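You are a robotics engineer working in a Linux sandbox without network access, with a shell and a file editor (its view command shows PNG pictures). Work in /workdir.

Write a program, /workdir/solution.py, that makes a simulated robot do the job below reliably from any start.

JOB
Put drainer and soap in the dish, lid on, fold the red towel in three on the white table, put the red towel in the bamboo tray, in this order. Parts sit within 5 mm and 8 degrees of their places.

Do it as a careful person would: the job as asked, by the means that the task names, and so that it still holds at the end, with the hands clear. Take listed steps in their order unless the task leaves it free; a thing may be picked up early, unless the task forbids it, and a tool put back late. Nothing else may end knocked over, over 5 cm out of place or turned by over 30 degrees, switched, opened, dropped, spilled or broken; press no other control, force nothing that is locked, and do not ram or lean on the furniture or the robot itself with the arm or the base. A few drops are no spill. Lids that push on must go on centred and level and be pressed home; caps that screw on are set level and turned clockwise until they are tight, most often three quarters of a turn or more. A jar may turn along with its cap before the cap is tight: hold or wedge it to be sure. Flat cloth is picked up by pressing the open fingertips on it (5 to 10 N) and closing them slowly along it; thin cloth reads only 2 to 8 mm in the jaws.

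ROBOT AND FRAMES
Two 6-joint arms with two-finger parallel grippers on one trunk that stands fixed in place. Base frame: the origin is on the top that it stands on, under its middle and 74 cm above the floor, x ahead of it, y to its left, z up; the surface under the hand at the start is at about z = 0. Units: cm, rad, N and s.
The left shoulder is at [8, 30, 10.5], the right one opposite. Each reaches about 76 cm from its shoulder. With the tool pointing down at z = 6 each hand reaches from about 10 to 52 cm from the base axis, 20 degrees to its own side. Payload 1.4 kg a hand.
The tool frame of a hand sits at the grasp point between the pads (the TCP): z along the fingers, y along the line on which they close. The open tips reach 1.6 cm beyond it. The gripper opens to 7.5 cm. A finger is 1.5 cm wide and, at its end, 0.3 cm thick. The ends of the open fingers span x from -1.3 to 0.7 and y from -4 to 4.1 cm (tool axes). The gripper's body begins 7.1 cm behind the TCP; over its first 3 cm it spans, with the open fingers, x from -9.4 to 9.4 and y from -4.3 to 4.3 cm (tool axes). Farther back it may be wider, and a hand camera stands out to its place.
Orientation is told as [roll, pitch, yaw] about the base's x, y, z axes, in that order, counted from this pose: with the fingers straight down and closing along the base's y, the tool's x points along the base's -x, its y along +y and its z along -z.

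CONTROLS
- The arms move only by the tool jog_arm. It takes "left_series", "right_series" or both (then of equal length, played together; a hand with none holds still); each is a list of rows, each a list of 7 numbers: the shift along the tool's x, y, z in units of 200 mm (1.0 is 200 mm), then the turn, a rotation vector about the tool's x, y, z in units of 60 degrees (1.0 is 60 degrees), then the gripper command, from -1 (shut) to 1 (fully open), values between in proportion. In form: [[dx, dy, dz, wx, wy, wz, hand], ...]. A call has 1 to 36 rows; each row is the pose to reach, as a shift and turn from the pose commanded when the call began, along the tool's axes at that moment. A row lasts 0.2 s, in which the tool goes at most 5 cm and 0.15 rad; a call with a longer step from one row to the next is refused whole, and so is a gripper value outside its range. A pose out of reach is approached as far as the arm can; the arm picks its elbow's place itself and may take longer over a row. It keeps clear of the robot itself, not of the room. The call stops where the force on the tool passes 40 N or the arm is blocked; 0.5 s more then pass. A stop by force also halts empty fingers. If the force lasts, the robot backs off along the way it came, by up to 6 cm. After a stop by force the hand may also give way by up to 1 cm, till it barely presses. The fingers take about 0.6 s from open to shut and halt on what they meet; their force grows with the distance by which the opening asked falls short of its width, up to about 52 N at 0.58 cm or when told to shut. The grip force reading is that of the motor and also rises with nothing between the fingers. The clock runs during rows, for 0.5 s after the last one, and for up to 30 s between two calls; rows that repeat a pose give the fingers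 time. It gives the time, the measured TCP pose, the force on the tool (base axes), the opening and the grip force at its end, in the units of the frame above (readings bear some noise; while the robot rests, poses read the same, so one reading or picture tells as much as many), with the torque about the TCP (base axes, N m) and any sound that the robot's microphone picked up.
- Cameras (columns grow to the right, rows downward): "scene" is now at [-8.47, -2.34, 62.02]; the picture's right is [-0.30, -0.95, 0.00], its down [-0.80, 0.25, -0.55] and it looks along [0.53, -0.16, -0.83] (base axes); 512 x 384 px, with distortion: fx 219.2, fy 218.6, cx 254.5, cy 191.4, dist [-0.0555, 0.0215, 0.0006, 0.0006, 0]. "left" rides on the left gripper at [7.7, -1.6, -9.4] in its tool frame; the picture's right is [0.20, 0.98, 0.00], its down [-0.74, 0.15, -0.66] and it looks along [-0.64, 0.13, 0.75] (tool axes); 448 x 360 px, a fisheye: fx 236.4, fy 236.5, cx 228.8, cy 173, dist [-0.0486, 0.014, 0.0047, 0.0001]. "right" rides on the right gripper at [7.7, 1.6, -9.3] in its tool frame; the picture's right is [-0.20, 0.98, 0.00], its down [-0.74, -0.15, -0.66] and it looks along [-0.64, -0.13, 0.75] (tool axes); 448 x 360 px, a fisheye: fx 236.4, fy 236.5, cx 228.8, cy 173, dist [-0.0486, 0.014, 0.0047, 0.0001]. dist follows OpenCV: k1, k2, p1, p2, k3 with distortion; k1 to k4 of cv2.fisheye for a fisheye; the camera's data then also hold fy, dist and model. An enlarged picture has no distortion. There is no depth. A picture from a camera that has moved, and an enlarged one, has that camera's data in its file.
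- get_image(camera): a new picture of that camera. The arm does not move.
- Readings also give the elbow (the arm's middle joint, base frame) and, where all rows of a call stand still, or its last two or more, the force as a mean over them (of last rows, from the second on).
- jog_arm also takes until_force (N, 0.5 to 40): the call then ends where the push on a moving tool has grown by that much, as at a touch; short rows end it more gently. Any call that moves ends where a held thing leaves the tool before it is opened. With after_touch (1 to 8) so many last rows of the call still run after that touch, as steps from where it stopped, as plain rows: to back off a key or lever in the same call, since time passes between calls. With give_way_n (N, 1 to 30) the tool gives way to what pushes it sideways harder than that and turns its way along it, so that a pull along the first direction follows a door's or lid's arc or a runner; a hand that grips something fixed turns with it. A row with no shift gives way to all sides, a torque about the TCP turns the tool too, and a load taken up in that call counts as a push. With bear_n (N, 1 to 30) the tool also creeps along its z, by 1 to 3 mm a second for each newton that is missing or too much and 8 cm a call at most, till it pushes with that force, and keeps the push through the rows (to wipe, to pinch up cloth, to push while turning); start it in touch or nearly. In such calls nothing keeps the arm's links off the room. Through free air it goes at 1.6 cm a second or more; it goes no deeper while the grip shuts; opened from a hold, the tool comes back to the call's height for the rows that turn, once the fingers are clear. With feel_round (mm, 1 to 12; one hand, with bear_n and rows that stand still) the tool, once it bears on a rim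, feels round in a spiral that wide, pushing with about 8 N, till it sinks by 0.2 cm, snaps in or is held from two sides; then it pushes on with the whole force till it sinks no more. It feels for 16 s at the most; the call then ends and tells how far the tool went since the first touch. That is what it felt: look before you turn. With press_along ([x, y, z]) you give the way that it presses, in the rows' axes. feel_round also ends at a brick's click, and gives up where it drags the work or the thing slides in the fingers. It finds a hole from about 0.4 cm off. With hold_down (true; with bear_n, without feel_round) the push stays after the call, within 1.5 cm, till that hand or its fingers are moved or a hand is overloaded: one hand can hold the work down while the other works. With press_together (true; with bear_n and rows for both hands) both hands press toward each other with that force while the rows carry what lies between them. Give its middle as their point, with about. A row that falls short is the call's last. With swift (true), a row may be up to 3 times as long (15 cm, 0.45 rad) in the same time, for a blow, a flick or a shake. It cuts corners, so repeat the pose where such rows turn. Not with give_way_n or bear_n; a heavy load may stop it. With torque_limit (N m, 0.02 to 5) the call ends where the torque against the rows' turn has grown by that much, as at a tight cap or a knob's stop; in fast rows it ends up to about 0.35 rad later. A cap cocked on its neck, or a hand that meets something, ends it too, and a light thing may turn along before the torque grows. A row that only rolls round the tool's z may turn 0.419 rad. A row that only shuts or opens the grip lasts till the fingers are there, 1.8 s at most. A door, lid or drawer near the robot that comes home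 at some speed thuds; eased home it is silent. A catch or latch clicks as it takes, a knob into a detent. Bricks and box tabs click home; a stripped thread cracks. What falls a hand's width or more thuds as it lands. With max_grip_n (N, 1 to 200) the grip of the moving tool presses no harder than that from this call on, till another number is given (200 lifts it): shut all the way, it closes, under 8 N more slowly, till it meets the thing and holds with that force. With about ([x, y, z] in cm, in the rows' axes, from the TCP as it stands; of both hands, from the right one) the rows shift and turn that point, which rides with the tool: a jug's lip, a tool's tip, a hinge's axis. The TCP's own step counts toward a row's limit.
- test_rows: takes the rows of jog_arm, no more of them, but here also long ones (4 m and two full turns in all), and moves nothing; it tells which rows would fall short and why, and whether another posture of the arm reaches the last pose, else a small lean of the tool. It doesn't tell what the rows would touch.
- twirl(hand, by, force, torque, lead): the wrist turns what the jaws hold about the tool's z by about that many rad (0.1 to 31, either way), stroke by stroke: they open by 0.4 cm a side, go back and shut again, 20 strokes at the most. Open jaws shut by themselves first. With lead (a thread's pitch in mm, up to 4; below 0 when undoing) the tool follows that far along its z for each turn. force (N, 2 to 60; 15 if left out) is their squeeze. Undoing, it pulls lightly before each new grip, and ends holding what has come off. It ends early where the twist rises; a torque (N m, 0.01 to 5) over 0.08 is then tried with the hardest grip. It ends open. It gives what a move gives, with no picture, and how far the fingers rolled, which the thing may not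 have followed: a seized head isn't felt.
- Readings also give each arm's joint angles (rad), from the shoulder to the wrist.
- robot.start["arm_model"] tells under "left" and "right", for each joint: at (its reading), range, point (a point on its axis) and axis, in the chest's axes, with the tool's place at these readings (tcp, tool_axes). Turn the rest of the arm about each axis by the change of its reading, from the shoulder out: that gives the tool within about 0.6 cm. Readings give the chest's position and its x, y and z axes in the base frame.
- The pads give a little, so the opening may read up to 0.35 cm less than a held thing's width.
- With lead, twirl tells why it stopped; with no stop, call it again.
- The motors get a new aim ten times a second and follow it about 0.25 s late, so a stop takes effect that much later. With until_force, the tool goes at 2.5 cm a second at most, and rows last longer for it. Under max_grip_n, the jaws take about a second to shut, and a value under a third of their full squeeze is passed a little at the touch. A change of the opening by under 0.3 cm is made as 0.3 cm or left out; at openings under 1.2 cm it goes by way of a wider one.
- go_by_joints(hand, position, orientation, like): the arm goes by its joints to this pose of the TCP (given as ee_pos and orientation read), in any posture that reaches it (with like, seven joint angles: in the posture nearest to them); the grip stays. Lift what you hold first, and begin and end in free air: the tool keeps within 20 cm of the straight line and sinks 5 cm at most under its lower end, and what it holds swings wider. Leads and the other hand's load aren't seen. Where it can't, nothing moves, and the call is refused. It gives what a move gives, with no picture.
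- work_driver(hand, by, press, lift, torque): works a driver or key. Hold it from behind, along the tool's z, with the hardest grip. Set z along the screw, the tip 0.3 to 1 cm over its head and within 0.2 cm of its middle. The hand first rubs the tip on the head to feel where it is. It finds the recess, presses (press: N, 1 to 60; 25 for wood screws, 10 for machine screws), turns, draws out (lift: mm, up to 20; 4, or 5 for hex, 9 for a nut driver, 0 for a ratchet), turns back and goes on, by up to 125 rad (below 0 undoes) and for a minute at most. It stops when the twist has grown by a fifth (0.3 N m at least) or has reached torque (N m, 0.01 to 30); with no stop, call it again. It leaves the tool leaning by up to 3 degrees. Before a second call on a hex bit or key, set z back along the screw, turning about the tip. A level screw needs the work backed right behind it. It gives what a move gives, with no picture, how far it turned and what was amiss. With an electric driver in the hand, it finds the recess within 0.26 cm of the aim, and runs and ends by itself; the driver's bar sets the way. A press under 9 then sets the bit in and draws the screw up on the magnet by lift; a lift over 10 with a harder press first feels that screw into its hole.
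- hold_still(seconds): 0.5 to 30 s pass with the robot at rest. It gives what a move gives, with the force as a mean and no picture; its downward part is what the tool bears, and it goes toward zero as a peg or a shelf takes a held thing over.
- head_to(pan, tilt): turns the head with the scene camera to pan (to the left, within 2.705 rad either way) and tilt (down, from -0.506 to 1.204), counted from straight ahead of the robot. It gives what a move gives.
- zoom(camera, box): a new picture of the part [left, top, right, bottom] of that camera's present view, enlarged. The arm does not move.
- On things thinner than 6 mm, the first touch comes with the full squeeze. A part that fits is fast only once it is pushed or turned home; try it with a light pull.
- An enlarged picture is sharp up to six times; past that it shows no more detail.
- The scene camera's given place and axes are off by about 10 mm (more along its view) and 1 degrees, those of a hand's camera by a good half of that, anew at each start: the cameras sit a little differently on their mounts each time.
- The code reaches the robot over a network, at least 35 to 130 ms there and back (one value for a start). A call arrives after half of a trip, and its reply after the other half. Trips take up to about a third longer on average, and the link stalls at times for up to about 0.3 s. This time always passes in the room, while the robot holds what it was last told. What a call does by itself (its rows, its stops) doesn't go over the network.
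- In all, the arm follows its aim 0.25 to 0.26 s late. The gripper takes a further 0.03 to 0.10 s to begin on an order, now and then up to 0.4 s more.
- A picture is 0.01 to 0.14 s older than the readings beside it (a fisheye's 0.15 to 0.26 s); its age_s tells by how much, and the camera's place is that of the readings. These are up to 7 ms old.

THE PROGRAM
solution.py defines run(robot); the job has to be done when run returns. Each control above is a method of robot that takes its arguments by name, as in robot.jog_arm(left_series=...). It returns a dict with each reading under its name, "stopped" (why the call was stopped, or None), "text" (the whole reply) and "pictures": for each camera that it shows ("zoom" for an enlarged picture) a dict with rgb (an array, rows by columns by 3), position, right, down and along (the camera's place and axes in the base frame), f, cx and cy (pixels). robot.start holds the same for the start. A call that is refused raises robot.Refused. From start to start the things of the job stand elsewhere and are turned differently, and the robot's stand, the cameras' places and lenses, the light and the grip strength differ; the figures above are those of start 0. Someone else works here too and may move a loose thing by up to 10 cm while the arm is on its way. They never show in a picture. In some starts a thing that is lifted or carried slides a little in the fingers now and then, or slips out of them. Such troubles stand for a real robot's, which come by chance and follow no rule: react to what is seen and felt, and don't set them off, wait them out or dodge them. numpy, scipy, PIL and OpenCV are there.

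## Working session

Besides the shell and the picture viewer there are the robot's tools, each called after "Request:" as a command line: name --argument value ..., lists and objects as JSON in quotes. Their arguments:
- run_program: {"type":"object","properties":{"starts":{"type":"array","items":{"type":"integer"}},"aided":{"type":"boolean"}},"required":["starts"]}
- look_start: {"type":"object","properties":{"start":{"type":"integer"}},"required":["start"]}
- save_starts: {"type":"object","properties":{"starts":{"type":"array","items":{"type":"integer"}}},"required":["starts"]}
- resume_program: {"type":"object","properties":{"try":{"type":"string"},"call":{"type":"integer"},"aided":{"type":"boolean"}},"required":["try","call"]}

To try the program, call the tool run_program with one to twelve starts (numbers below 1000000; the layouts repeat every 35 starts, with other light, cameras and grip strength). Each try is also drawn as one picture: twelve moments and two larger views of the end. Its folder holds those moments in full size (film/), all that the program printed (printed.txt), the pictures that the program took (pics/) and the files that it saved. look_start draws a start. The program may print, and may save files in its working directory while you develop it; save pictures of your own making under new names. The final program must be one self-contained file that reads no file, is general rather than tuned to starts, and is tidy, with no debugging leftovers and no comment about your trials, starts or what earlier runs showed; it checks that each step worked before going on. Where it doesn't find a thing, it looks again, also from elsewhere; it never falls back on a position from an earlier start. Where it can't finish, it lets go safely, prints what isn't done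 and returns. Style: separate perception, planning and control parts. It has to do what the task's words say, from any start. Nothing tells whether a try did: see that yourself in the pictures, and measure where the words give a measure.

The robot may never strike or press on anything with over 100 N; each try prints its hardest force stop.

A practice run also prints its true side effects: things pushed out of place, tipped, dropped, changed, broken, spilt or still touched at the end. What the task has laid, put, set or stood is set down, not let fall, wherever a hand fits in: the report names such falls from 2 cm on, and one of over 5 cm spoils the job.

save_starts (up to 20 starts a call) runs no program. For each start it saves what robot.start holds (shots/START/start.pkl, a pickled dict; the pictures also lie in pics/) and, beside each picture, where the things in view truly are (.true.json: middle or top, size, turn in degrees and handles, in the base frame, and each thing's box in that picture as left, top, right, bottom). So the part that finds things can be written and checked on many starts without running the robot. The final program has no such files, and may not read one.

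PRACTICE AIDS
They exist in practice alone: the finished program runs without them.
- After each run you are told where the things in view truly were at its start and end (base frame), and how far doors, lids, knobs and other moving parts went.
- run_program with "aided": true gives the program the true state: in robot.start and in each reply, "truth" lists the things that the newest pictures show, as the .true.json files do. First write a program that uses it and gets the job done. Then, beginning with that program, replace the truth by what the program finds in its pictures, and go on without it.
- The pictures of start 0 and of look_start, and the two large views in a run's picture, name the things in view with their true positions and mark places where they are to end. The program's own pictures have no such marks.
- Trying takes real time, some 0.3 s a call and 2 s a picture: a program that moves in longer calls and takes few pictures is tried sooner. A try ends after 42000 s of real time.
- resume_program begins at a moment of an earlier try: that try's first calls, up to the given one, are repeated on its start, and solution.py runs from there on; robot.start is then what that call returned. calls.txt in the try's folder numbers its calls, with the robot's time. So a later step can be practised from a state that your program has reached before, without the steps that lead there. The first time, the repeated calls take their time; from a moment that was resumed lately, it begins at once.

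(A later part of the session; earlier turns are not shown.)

View /workdir/dev/t.png

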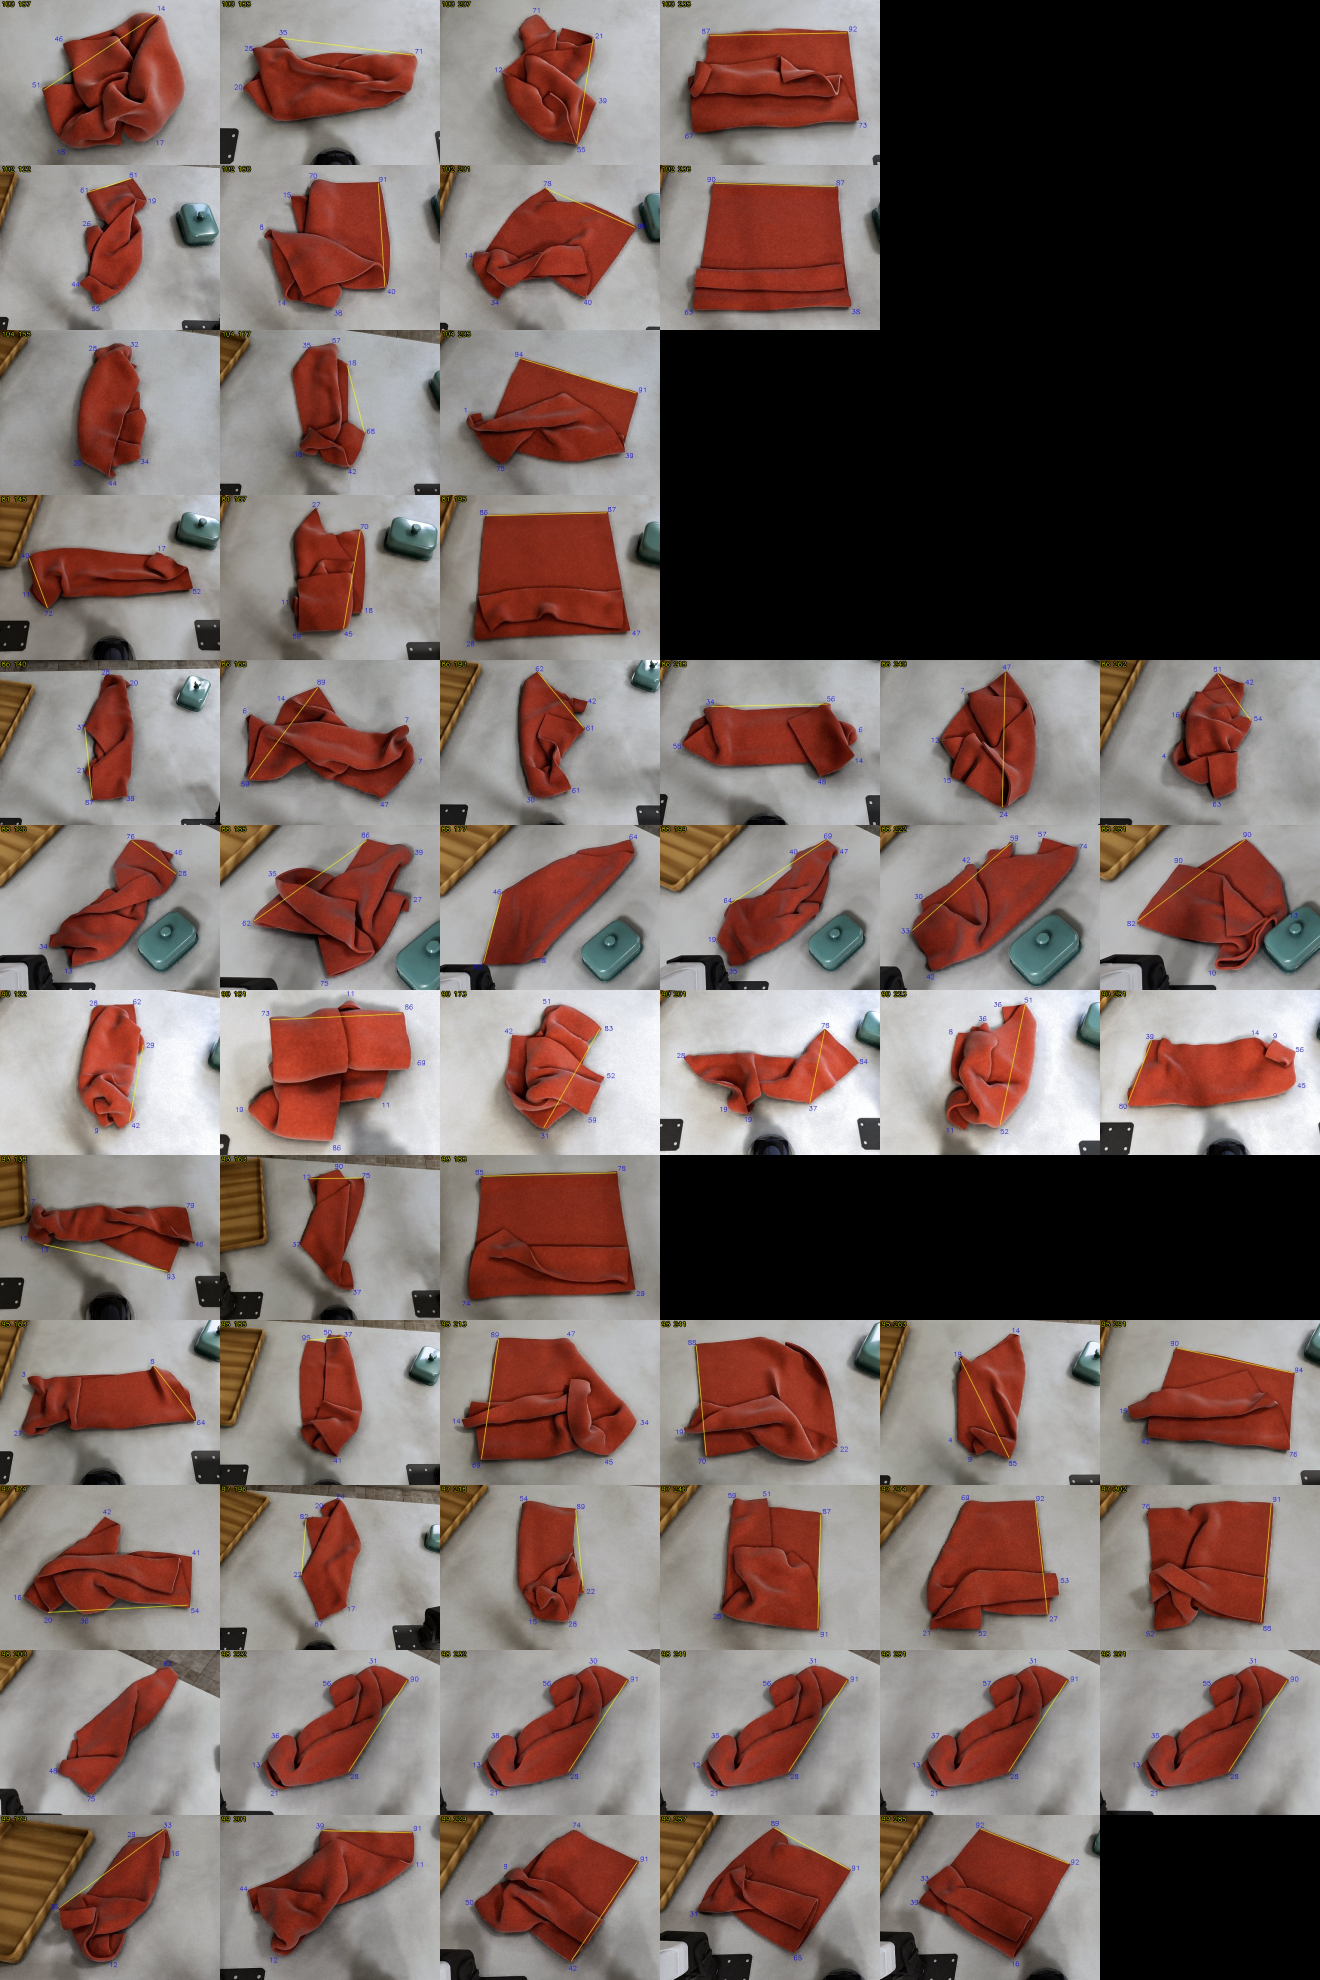

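```bash
cd /workdir/dev && wc -l src/*.py && cat mk.sh && cat src/10_head.py src/20_geom.py src/30_control.py
```

```text
    26 src/10_head.py
   255 src/20_geom.py
   139 src/30_control.py
   279 src/40_percep.py
   187 src/42_things.py
   147 src/44_scene.py
   162 src/45_towel.py
    93 src/50_plan.py
   208 src/52_plan_parts.py
   331 src/54_plan_towel.py
   153 src/56_plan_tray.py
   306 src/60_job.py
   240 src/62_job_towel.py
  2526 total
#!/bin/bash
cd /workdir; cat dev/src/*.py dev/spy.py $(for x in "$@"; do echo dev/exp/$x.py; done) > solution.py && python3 -m py_compile solution.py
"""Assemble the soap dish, fold the towel in three and lay it in the tray.

Lengths are in cm and angles in rad, in the robot's base frame. A pose is a pair (position, rotation matrix).
The file has five parts: geometry, control, perception, planning and the job itself.
"""
import itertools
import re
from contextlib import suppress
from dataclasses import dataclass, field, replace
from functools import partial

import cv2
import numpy as np
from scipy import ndimage
from scipy.optimize import least_squares
from scipy.spatial.transform import Rotation

HANDS = ("left", "right")
SIDE = {"left": 1.0, "right": -1.0}
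UP = np.array([0.0, 0.0, 1.0])


class Failed(Exception):
    """A step did not work out."""


# ======================================================================================================================
# Geometry and the model of the arms
# ======================================================================================================================

DOWN = np.diag([-1.0, 1.0, -1.0])
OPEN = 7.5
TIP = np.array([0.1, 0.0, 1.6])
SHOULDER_HEIGHT, SHOULDER_OUT = 10.48, 2.0
UPPER_ARM, FOREARM, WRIST, ELBOW_BEND = 26.4, 25.23, 7.4, 0.2403
WRIST_TO_TCP = np.array([4.41, 0.0, 16.63])
LIMITS = np.array([[-2.58, 3.02], [-1.536, 2.059], [0.5, 3.054], [-1.536, 1.536], [0.035, 3.107], [-2.059, 2.059]])
DEAD_BAND = np.array([0.006, 0.013, 0.010, 0.011, 0.002, 0.006])
STIFFNESS = np.array([8000.0, 8000.0, 8000.0, 1000.0, 1000.0, 1000.0])
PARKED = np.array([0.0, -0.62, 1.42, 1.0, np.pi / 2, 0.0])
LOOKOUT = np.array([0.0, 0.1, 1.25, 1.5, np.pi / 2, 0.0])
POLE_RADIUS = 2.2

# Spheres that cover an arm: link (0 base, 1 upper arm, 2 forearm, 3 wrist, 4 tool), place in its frame, radius.
ARM_SPHERES = np.array([
    [0, 0, 0, 2, 6], [0, 0, 0, 6, 5.9], [0, 1.9, 0, 9.1, 5.9], [0, 0, 7, 0, 3], [0, 1.3, -7.7, 1.1, 4.7],
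    [1, 0, 0, 5.5, 4.8], [1, 0, 0, 14, 3.6], [1, 0, 0, 21, 4.4], [1, 0, 0, 26.4, 5],
    [2, -3, -1.5, 6, 4.3], [2, -2.1, 0.5, 12, 3], [2, -2, 0.5, 17, 2.8], [2, -1.8, 0.5, 22, 2.6],
    [3, -0.6, -1, -0.4, 3.5], [3, -0.6, -1, 5.6, 3], [3, -7.4, 0, 7.2, 3.1],
    [4, -4.4, 0, -14.3, 3.2], [4, -4.4, 0, -10, 3.2], [4, -8.4, 4, -8.5, 2], [4, -8.4, -4, -8.5, 2],
    [4, -0.8, 3.3, -8.3, 1.9], [4, -0.8, -3.3, -8.3, 1.9], [4, 3.5, -0.8, -10.5, 1.3], [4, 7.9, -1.7, -10.5, 2.2]])
LINK = ARM_SPHERES[:, 0].astype(int)
RADII = ARM_SPHERES[:, 4]
OWN_BODY = np.flatnonzero((LINK == 0) | ((LINK == 1) & (ARM_SPHERES[:, 3] < 18)))
OWN_HAND = np.flatnonzero(LINK >= 3)


def turn_about(axis, angle):
    """Rotation matrices about a base axis (0, 1, 2) for an angle or an array of them."""
    angle = np.asarray(angle, float)
    first, second = (axis + 1) % 3, (axis + 2) % 3
    out = np.zeros(angle.shape + (3, 3))
    out[..., axis, axis] = 1.0
    out[..., first, first] = out[..., second, second] = np.cos(angle)
    out[..., second, first] = np.sin(angle)
    out[..., first, second] = -np.sin(angle)
    return out


def rotation_vector(rot):
    return Rotation.from_matrix(rot).as_rotvec()


def rotation_matrix(vector):
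    return Rotation.from_rotvec(vector).as_matrix()


def unit(vector):
    return np.asarray(vector, float) / np.linalg.norm(vector, axis=-1, keepdims=True)


def heading(vector):
    return np.arctan2(vector[..., 1], vector[..., 0])


def direction(angle):
    return np.stack([np.cos(angle), np.sin(angle)], -1)


def normal(vector):
    """A plane vector turned left by a right angle."""
    return np.stack([-vector[..., 1], vector[..., 0]], -1)


def wrap(angle, period=2 * np.pi):
    return (angle + period / 2) % period - period / 2


def at_height(xy, z):
    xy = np.asarray(xy, float)[..., :2]
    return np.concatenate([xy, np.broadcast_to(z, xy.shape[:-1])[..., None]], -1)


def tool_axes(yaw, tilt=0.0, toward=None):
    """The fingers down and turned by yaw, then swung up by tilt so that they point to the heading `toward`."""
    toward = yaw if toward is None else toward
    return turn_about(2, toward) @ turn_about(1, -np.asarray(tilt)) @ turn_about(2, np.asarray(yaw) - toward) @ DOWN


def standing(xy, yaw, height=0.0):
    return at_height(xy, height), turn_about(2, yaw)


def yaw_of(pose):
    return heading(pose[1][..., 0])


def placed(points, pose):
    return pose[0] + points @ pose[1].T


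def compose(outer, inner):
    return placed(inner[0], outer), outer[1] @ inner[1]


def inverted(pose):
    return -pose[0] @ pose[1], pose[1].T


def raised(pose, by):
    return pose[0] + by * UP, pose[1]


def distance(first, second):
    """How far apart two places are, seen from above."""
    return np.linalg.norm(np.asarray(first, float)[..., :2] - np.asarray(second, float)[..., :2], axis=-1)


def square_grid(centre, half, step):
    line = np.arange(-half, half + step / 2, step)
    return np.asarray(centre, float)[:2] + np.stack(np.meshgrid(line, line), -1)


def hinge(value):
    return np.maximum(value, 0)


def at_site(sites, ahead, across):
    """A point given in the axes of a site, which is a place on the table with a heading: (x, y, yaw)."""
    along = direction(sites[..., 2])
    return sites[..., :2] + np.asarray(ahead)[..., None] * along + np.asarray(across)[..., None] * normal(along)


def site_between(left, right):
    return np.append((left[:2] + right[:2]) / 2, heading(normal(right - left)))


def blend(first, second, share):
    """The pose that lies this share of the way from the first to the second."""
    turn = rotation_vector(first[1].T @ second[1])
    return first[0] + (second[0] - first[0]) * share, first[1] @ rotation_matrix(turn * share)


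def tip_of(pose):
    """The point between the fingertips."""
    return pose[0] + pose[1] @ TIP


def tcp_for(tip, rot):
    return np.asarray(tip, float) - rot @ TIP


def arm_base(hand):
    return np.array([6.0, 30.0 * SIDE[hand], 0.0])


def bearing(hand, point):
    return heading(np.asarray(point, float)[..., :2] - arm_base(hand)[:2])


def link_frames(hand, joints):
    """Origins and axes of the five links, the tool last, for one set of joint angles or an array of them."""
    q = np.moveaxis(np.asarray(joints, float), -1, 0)
    base = turn_about(2, -SIDE[hand] * q[0])
    upper = base @ turn_about(1, q[1])
    fore = base @ turn_about(1, q[1] + q[2] - ELBOW_BEND)
    wrist = base @ turn_about(1, q[1] + q[2] + q[3])
    tool = wrist @ turn_about(0, -SIDE[hand] * (q[4] - np.pi / 2)) @ turn_about(2, -SIDE[hand] * q[5])
    shoulder = arm_base(hand) + SHOULDER_HEIGHT * UP + SHOULDER_OUT * base[..., 0]
    elbow = shoulder + UPPER_ARM * upper[..., 2]
    knuckle = elbow + FOREARM * fore[..., 2]
    tcp = knuckle + WRIST * wrist[..., 2] + tool @ WRIST_TO_TCP
    origins = np.stack([np.broadcast_to(arm_base(hand), tcp.shape), shoulder, elbow, knuckle, tcp], -2)
    return origins, np.stack([base, upper, fore, wrist, tool], -3)


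def forward(hand, joints):
    origins, axes = link_frames(hand, joints)
    return origins[..., 4, :], axes[..., 4, :, :]


def inverse(hand, position, rot):
    """Joint angles (elbow up) for one pose or an array of them; NaN where the arm is too short."""
    wrist = position - rot @ WRIST_TO_TCP - arm_base(hand) - SHOULDER_HEIGHT * UP
    azimuth = heading(wrist)
    local = turn_about(2, -azimuth) @ rot
    pitch = np.arctan2(local[..., 0, 2], local[..., 2, 2]) % (2 * np.pi)
    sideways = -np.arcsin(np.clip(local[..., 1, 2], -1, 1))
    roll = np.arctan2(local[..., 1, 0], local[..., 1, 1])
    out = np.hypot(wrist[..., 0], wrist[..., 1]) - SHOULDER_OUT - WRIST * np.sin(pitch)
    up = wrist[..., 2] - WRIST * np.cos(pitch)
    cosine = (out ** 2 + up ** 2 - UPPER_ARM ** 2 - FOREARM ** 2) / (2 * UPPER_ARM * FOREARM)
    cosine = np.where(np.abs(cosine) <= 1, cosine, np.nan)
    elbow = np.arccos(cosine)
    shoulder = np.arctan2(out, up) - np.arctan2(FOREARM * np.sin(elbow), UPPER_ARM + FOREARM * cosine)
    return np.stack([-SIDE[hand] * azimuth, shoulder, elbow + ELBOW_BEND, pitch - shoulder - elbow - ELBOW_BEND,
                     np.pi / 2 - SIDE[hand] * sideways, -SIDE[hand] * roll], -1)


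def joint_room(joints):
    """How far the joints are from their nearest end; negative where the pose is out of reach."""
    return np.nan_to_num(np.minimum(joints - LIMITS[:, 0], LIMITS[:, 1] - joints).min(-1), nan=-1.0)


def leaning(hand, pose, by):
    """The pose with the fingers swung outward, away from the arm's base."""
    return pose[0], rotation_matrix(-by * at_height(normal(direction(bearing(hand, pose[0]))), 0.0)) @ pose[1]


def reaching(hand, pose, most_lean):
    """Joint angles for a pose, with the tool leaning outward as little as it has to; None if that is too much."""
    options = (inverse(hand, *leaning(hand, pose, lean)) for lean in np.arange(0, most_lean + 1e-6, 0.02))
    return next((joints for joints in options if joint_room(joints) > 0.02), None)


def within_reach(hand, pose):
    """The pose with the tool leaning outward as far as it has to."""
    joints = reaching(hand, pose, 0.6)
    return pose if joints is None else forward(hand, joints)


def pressing(hand, pose, force):
    """The command with which soft joints press the fingertips, which rest at this pose, straight down with this force."""
    joints = inverse(hand, *pose[:2])
    levers = (tip_of(forward(hand, joints + 1e-4 * np.eye(6))) - tip_of(forward(hand, joints)))[:, 2] / 1e-4
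    return (*forward(hand, np.clip(joints - force * levers / STIFFNESS, *(LIMITS.T + [[0.01], [-0.01]]))), *pose[2:])


def arm_spheres(hand, joints, opening=0.0):
    """Centres and radii of spheres that cover the arm; the last eight are the fingers, the very last two their tips."""
    origins, axes = link_frames(hand, np.nan_to_num(joints))
    half = opening / 2
    fingers = np.array([[x, side * (half + y), z, radius] for x, y, z, radius in
                        ((-2.6, 1.0, -5.5, 1.7), (-1.5, 0.7, -3.0, 1.3), (-0.7, 0.4, -0.8, 1.0), (-0.3, 0.1, 0.9, 0.7))
                        for side in (-1, 1)])
    places = np.vstack([ARM_SPHERES[:, 1:4] * [1, SIDE[hand], 1], fingers[:, :3]])
    links = np.append(LINK, [4] * len(fingers))
    centres = origins[..., links, :] + np.einsum("...kab,kb->...ka", axes[..., links, :, :], places)
    return centres, np.append(RADII, fingers[:, 3])


def sphere_gap(first, second):
    apart = np.linalg.norm(first[0][..., :, None, :] - second[0][..., None, :, :], axis=-1)
    return (apart - first[1][:, None] - second[1]).min((-1, -2))


def body_gap(points):
    """How far points near the table are from the arms' base plates and the camera pole."""
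    plates = np.abs(np.abs(points[..., :2]) - (6, 30)) - (4.5, 10.5)
    return np.minimum(np.linalg.norm(np.maximum(plates, 0), axis=-1), distance(points, (0, 0)) - 5.5)


def own_gap(spheres):
    """The least gap between an arm's hand and its own base, and between the arm and the camera pole."""
    centres, radii = spheres
    hand = np.append(OWN_HAND, np.arange(len(RADII), len(radii)))
    to_base = sphere_gap((centres[..., hand, :], radii[hand]), (centres[..., OWN_BODY, :], radii[OWN_BODY]))
    pole = np.where(centres[..., 2] - radii < 4, 5.0, POLE_RADIUS)
    return np.minimum(to_base, (np.hypot(centres[..., 0], centres[..., 1]) - radii - pole).min(-1))


# ======================================================================================================================
# Control
# ======================================================================================================================

class Arms:
    """Moves the arms along paths of poses and keeps track of the pose and opening that each one was last told."""

    ROWS, ROW_SHIFT, ROW_TURN = 36, 4.9, 0.147
    SWING = np.array([0.7, 1, 1, 1, 1, 0.7])

    def __init__(self, robot):
        self.robot = robot
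        self.reading = robot.start
        self.aim = {hand: self.pose(hand) for hand in HANDS}
        self.opening = {hand: OPEN if self.width(hand) > 1 else 0.0 for hand in HANDS}

    def pose(self, hand):
        turned = Rotation.from_euler("xyz", self.reading[f"{hand}_orientation"]).as_matrix()
        return np.array(self.reading[f"{hand}_ee_pos"], float), turned @ DOWN

    def joints(self, hand):
        return np.delete(self.reading[f"{hand}_joint angles"], 2)

    def width(self, hand):
        return self.reading[f"{hand}_width"]

    def lag(self, hand):
        return np.linalg.norm(self.aim[hand][0] - self.pose(hand)[0])

    def call(self, control, **arguments):
        try:
            reply = getattr(self.robot, control)(**arguments)
        except self.robot.Refused as reason:
            raise Failed(f"the robot refused {control}: {reason}") from reason
        if "left_ee_pos" in reply:
            self.reading = reply
        return reply

    def steps(self, paths, shift, turn):
        """Cuts paths of equal length into rows that both hands can play together."""
        rows = {hand: [] for hand in paths}
        last = {hand: (*self.aim[hand], self.opening[hand]) for hand in paths}
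        for points in zip(*paths.values()):
            goals = {hand: (np.asarray(p[0], float), p[1], p[2] if len(p) > 2 else last[hand][2])
                     for hand, p in zip(paths, points)}
            count = max(max(np.linalg.norm(goal[0] - last[hand][0]) / shift,
                            np.linalg.norm(rotation_vector(last[hand][1].T @ goal[1])) / turn, 1)
                        for hand, goal in goals.items())
            count = int(np.ceil(count))
            for hand, goal in goals.items():
                rows[hand] += [(*blend(last[hand], goal, (k + 1) / count), goal[2]) for k in range(count)]
            last = goals
        return rows

    def eased(self, hand, rows):
        """The rows with a start and a stop that take one swing of the hanging towel, and so don't set it swinging."""
        rows = [(*self.aim[hand], rows[0][2])] + rows
        progress = np.cumsum(np.convolve(np.ones(len(rows) - 1), self.SWING / self.SWING.sum()))
        index = np.minimum(progress.astype(int), len(rows) - 2)
        return [(*blend(rows[k], rows[k + 1], share), rows[k + 1][2]) for k, share in zip(index, progress - index)]

    def follow(self, paths, shift=ROW_SHIFT, turn=ROW_TURN, ease=False, **options):
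        """Plays paths of (position, rotation[, opening]); tells whether the hands got to their ends."""
        rows = self.steps(paths, shift, turn)
        if ease:
            rows = {hand: self.eased(hand, series) for hand, series in rows.items()}
        for _ in range(8):
            done = self.jog({hand: series[:self.ROWS] for hand, series in rows.items()}, **options)
            rows = self.steps({hand: series[done:] for hand, series in rows.items()}, self.ROW_SHIFT, self.ROW_TURN)
            if not done or not any(rows.values()):
                return done > 0
        return False

    def jog(self, rows, **options):
        """Plays one call, which ends where a row falls short. Gives the number of rows played; 0 after a mishap."""
        before = {hand: self.joints(hand) for hand in rows}
        series = {f"{hand}_series": [self.encode(hand, *row) for row in rows[hand]] for hand in rows}
        reply = self.call("jog_arm", **series, **options)
        short = re.search(r"out of reach.*?row (\d+)", reply["text"])
        done = int(short[1]) if short else max(map(len, rows.values()))
        for hand, path in rows.items():
            self.aim[hand], self.opening[hand] = path[done - 1][:2], path[0 if reply["stopped"] else done - 1][2]
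            if reply["stopped"] or f"{hand} hand out of reach" in reply["text"] or (short and self.lag(hand) > 2.0):
                self.resync(hand, before[hand])
        miss = max(np.linalg.norm(self.aim[hand][0] - path[done - 1][0]) for hand, path in rows.items())
        return 0 if reply["stopped"] or miss > 2.5 else done

    def encode(self, hand, position, rot, opening):
        start, axes = self.aim[hand]
        row = [*(axes.T @ (position - start) / 20), *(rotation_vector(axes.T @ rot) / (np.pi / 3)),
               np.clip(2 * opening / OPEN - 1, -1, 1)]
        return [float(value) for value in row]

    def resync(self, hand, earlier_joints):
        """Works out the command from the readings: a joint trails it by its friction, the way that it last moved."""
        joints = self.joints(hand)
        self.aim[hand] = forward(hand, joints + DEAD_BAND * np.clip((joints - earlier_joints) / 0.01, -1, 1))

    def go(self, goals, **options):
        return self.follow({hand: [goal] for hand, goal in goals.items()}, **options)

    def set_jaws(self, hands, opening, **options):
        return self.go({hand: (*self.aim[hand], opening) for hand in hands}, **options)

    def overshoot(self, hand, pose):
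        """The command that brings the readings to this pose in spite of the joints' friction."""
        joints = reaching(hand, pose, 0.16)
        if joints is None:
            raise Failed(f"the {hand} hand cannot reach its aim")
        return (*forward(hand, joints + DEAD_BAND * np.clip((joints - self.joints(hand)) / 0.004, -1, 1)), *pose[2:])

    def leading(self, hand, path):
        """The commands that keep the readings on a path of poses in spite of the joints' friction."""
        commands, last = [], self.joints(hand)
        lead = np.nan_to_num(inverse(hand, *self.aim[hand]) - last)
        for joints in (inverse(hand, *pose) for pose in path):
            lead, last = np.clip(lead + DEAD_BAND * (joints - last) / 0.004, -DEAD_BAND, DEAD_BAND), joints
            commands.append(forward(hand, joints + lead))
        return commands

    def settle(self, goals, shift=2.0, **options):
        """A short, straight move that ends with the readings, rather than the command, at the goals."""
        return self.go({hand: self.overshoot(hand, goal) for hand, goal in goals.items()}, shift=shift, **options)

    def approach(self, hand, goal, trim, shift=1.0):
        """One of a series of short moves in free air. `trim` makes up for what the earlier ones missed; gives the next one's."""
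        self.settle({hand: (goal[0] + trim, *goal[1:])}, shift)
        return np.clip(trim + 0.45 * (goal[0] - self.pose(hand)[0]), -0.5, 0.5)

    def insist(self, hand, goal):
        """Makes up for the joints' give under a steady load, by commanding them on by what they lag."""
        for _ in range(3):
            lag = np.clip(np.nan_to_num(inverse(hand, *goal) - self.joints(hand)), -0.09, 0.09)
            joints = np.clip(inverse(hand, *self.aim[hand]) + lag, *(LIMITS.T + [[0.02], [-0.02]]))
            if np.all(np.abs(lag) < DEAD_BAND + 0.008) or joint_room(joints) < 0:
                return
            if not self.go({hand: forward(hand, joints)}, shift=1.0, turn=0.04):
                return
```

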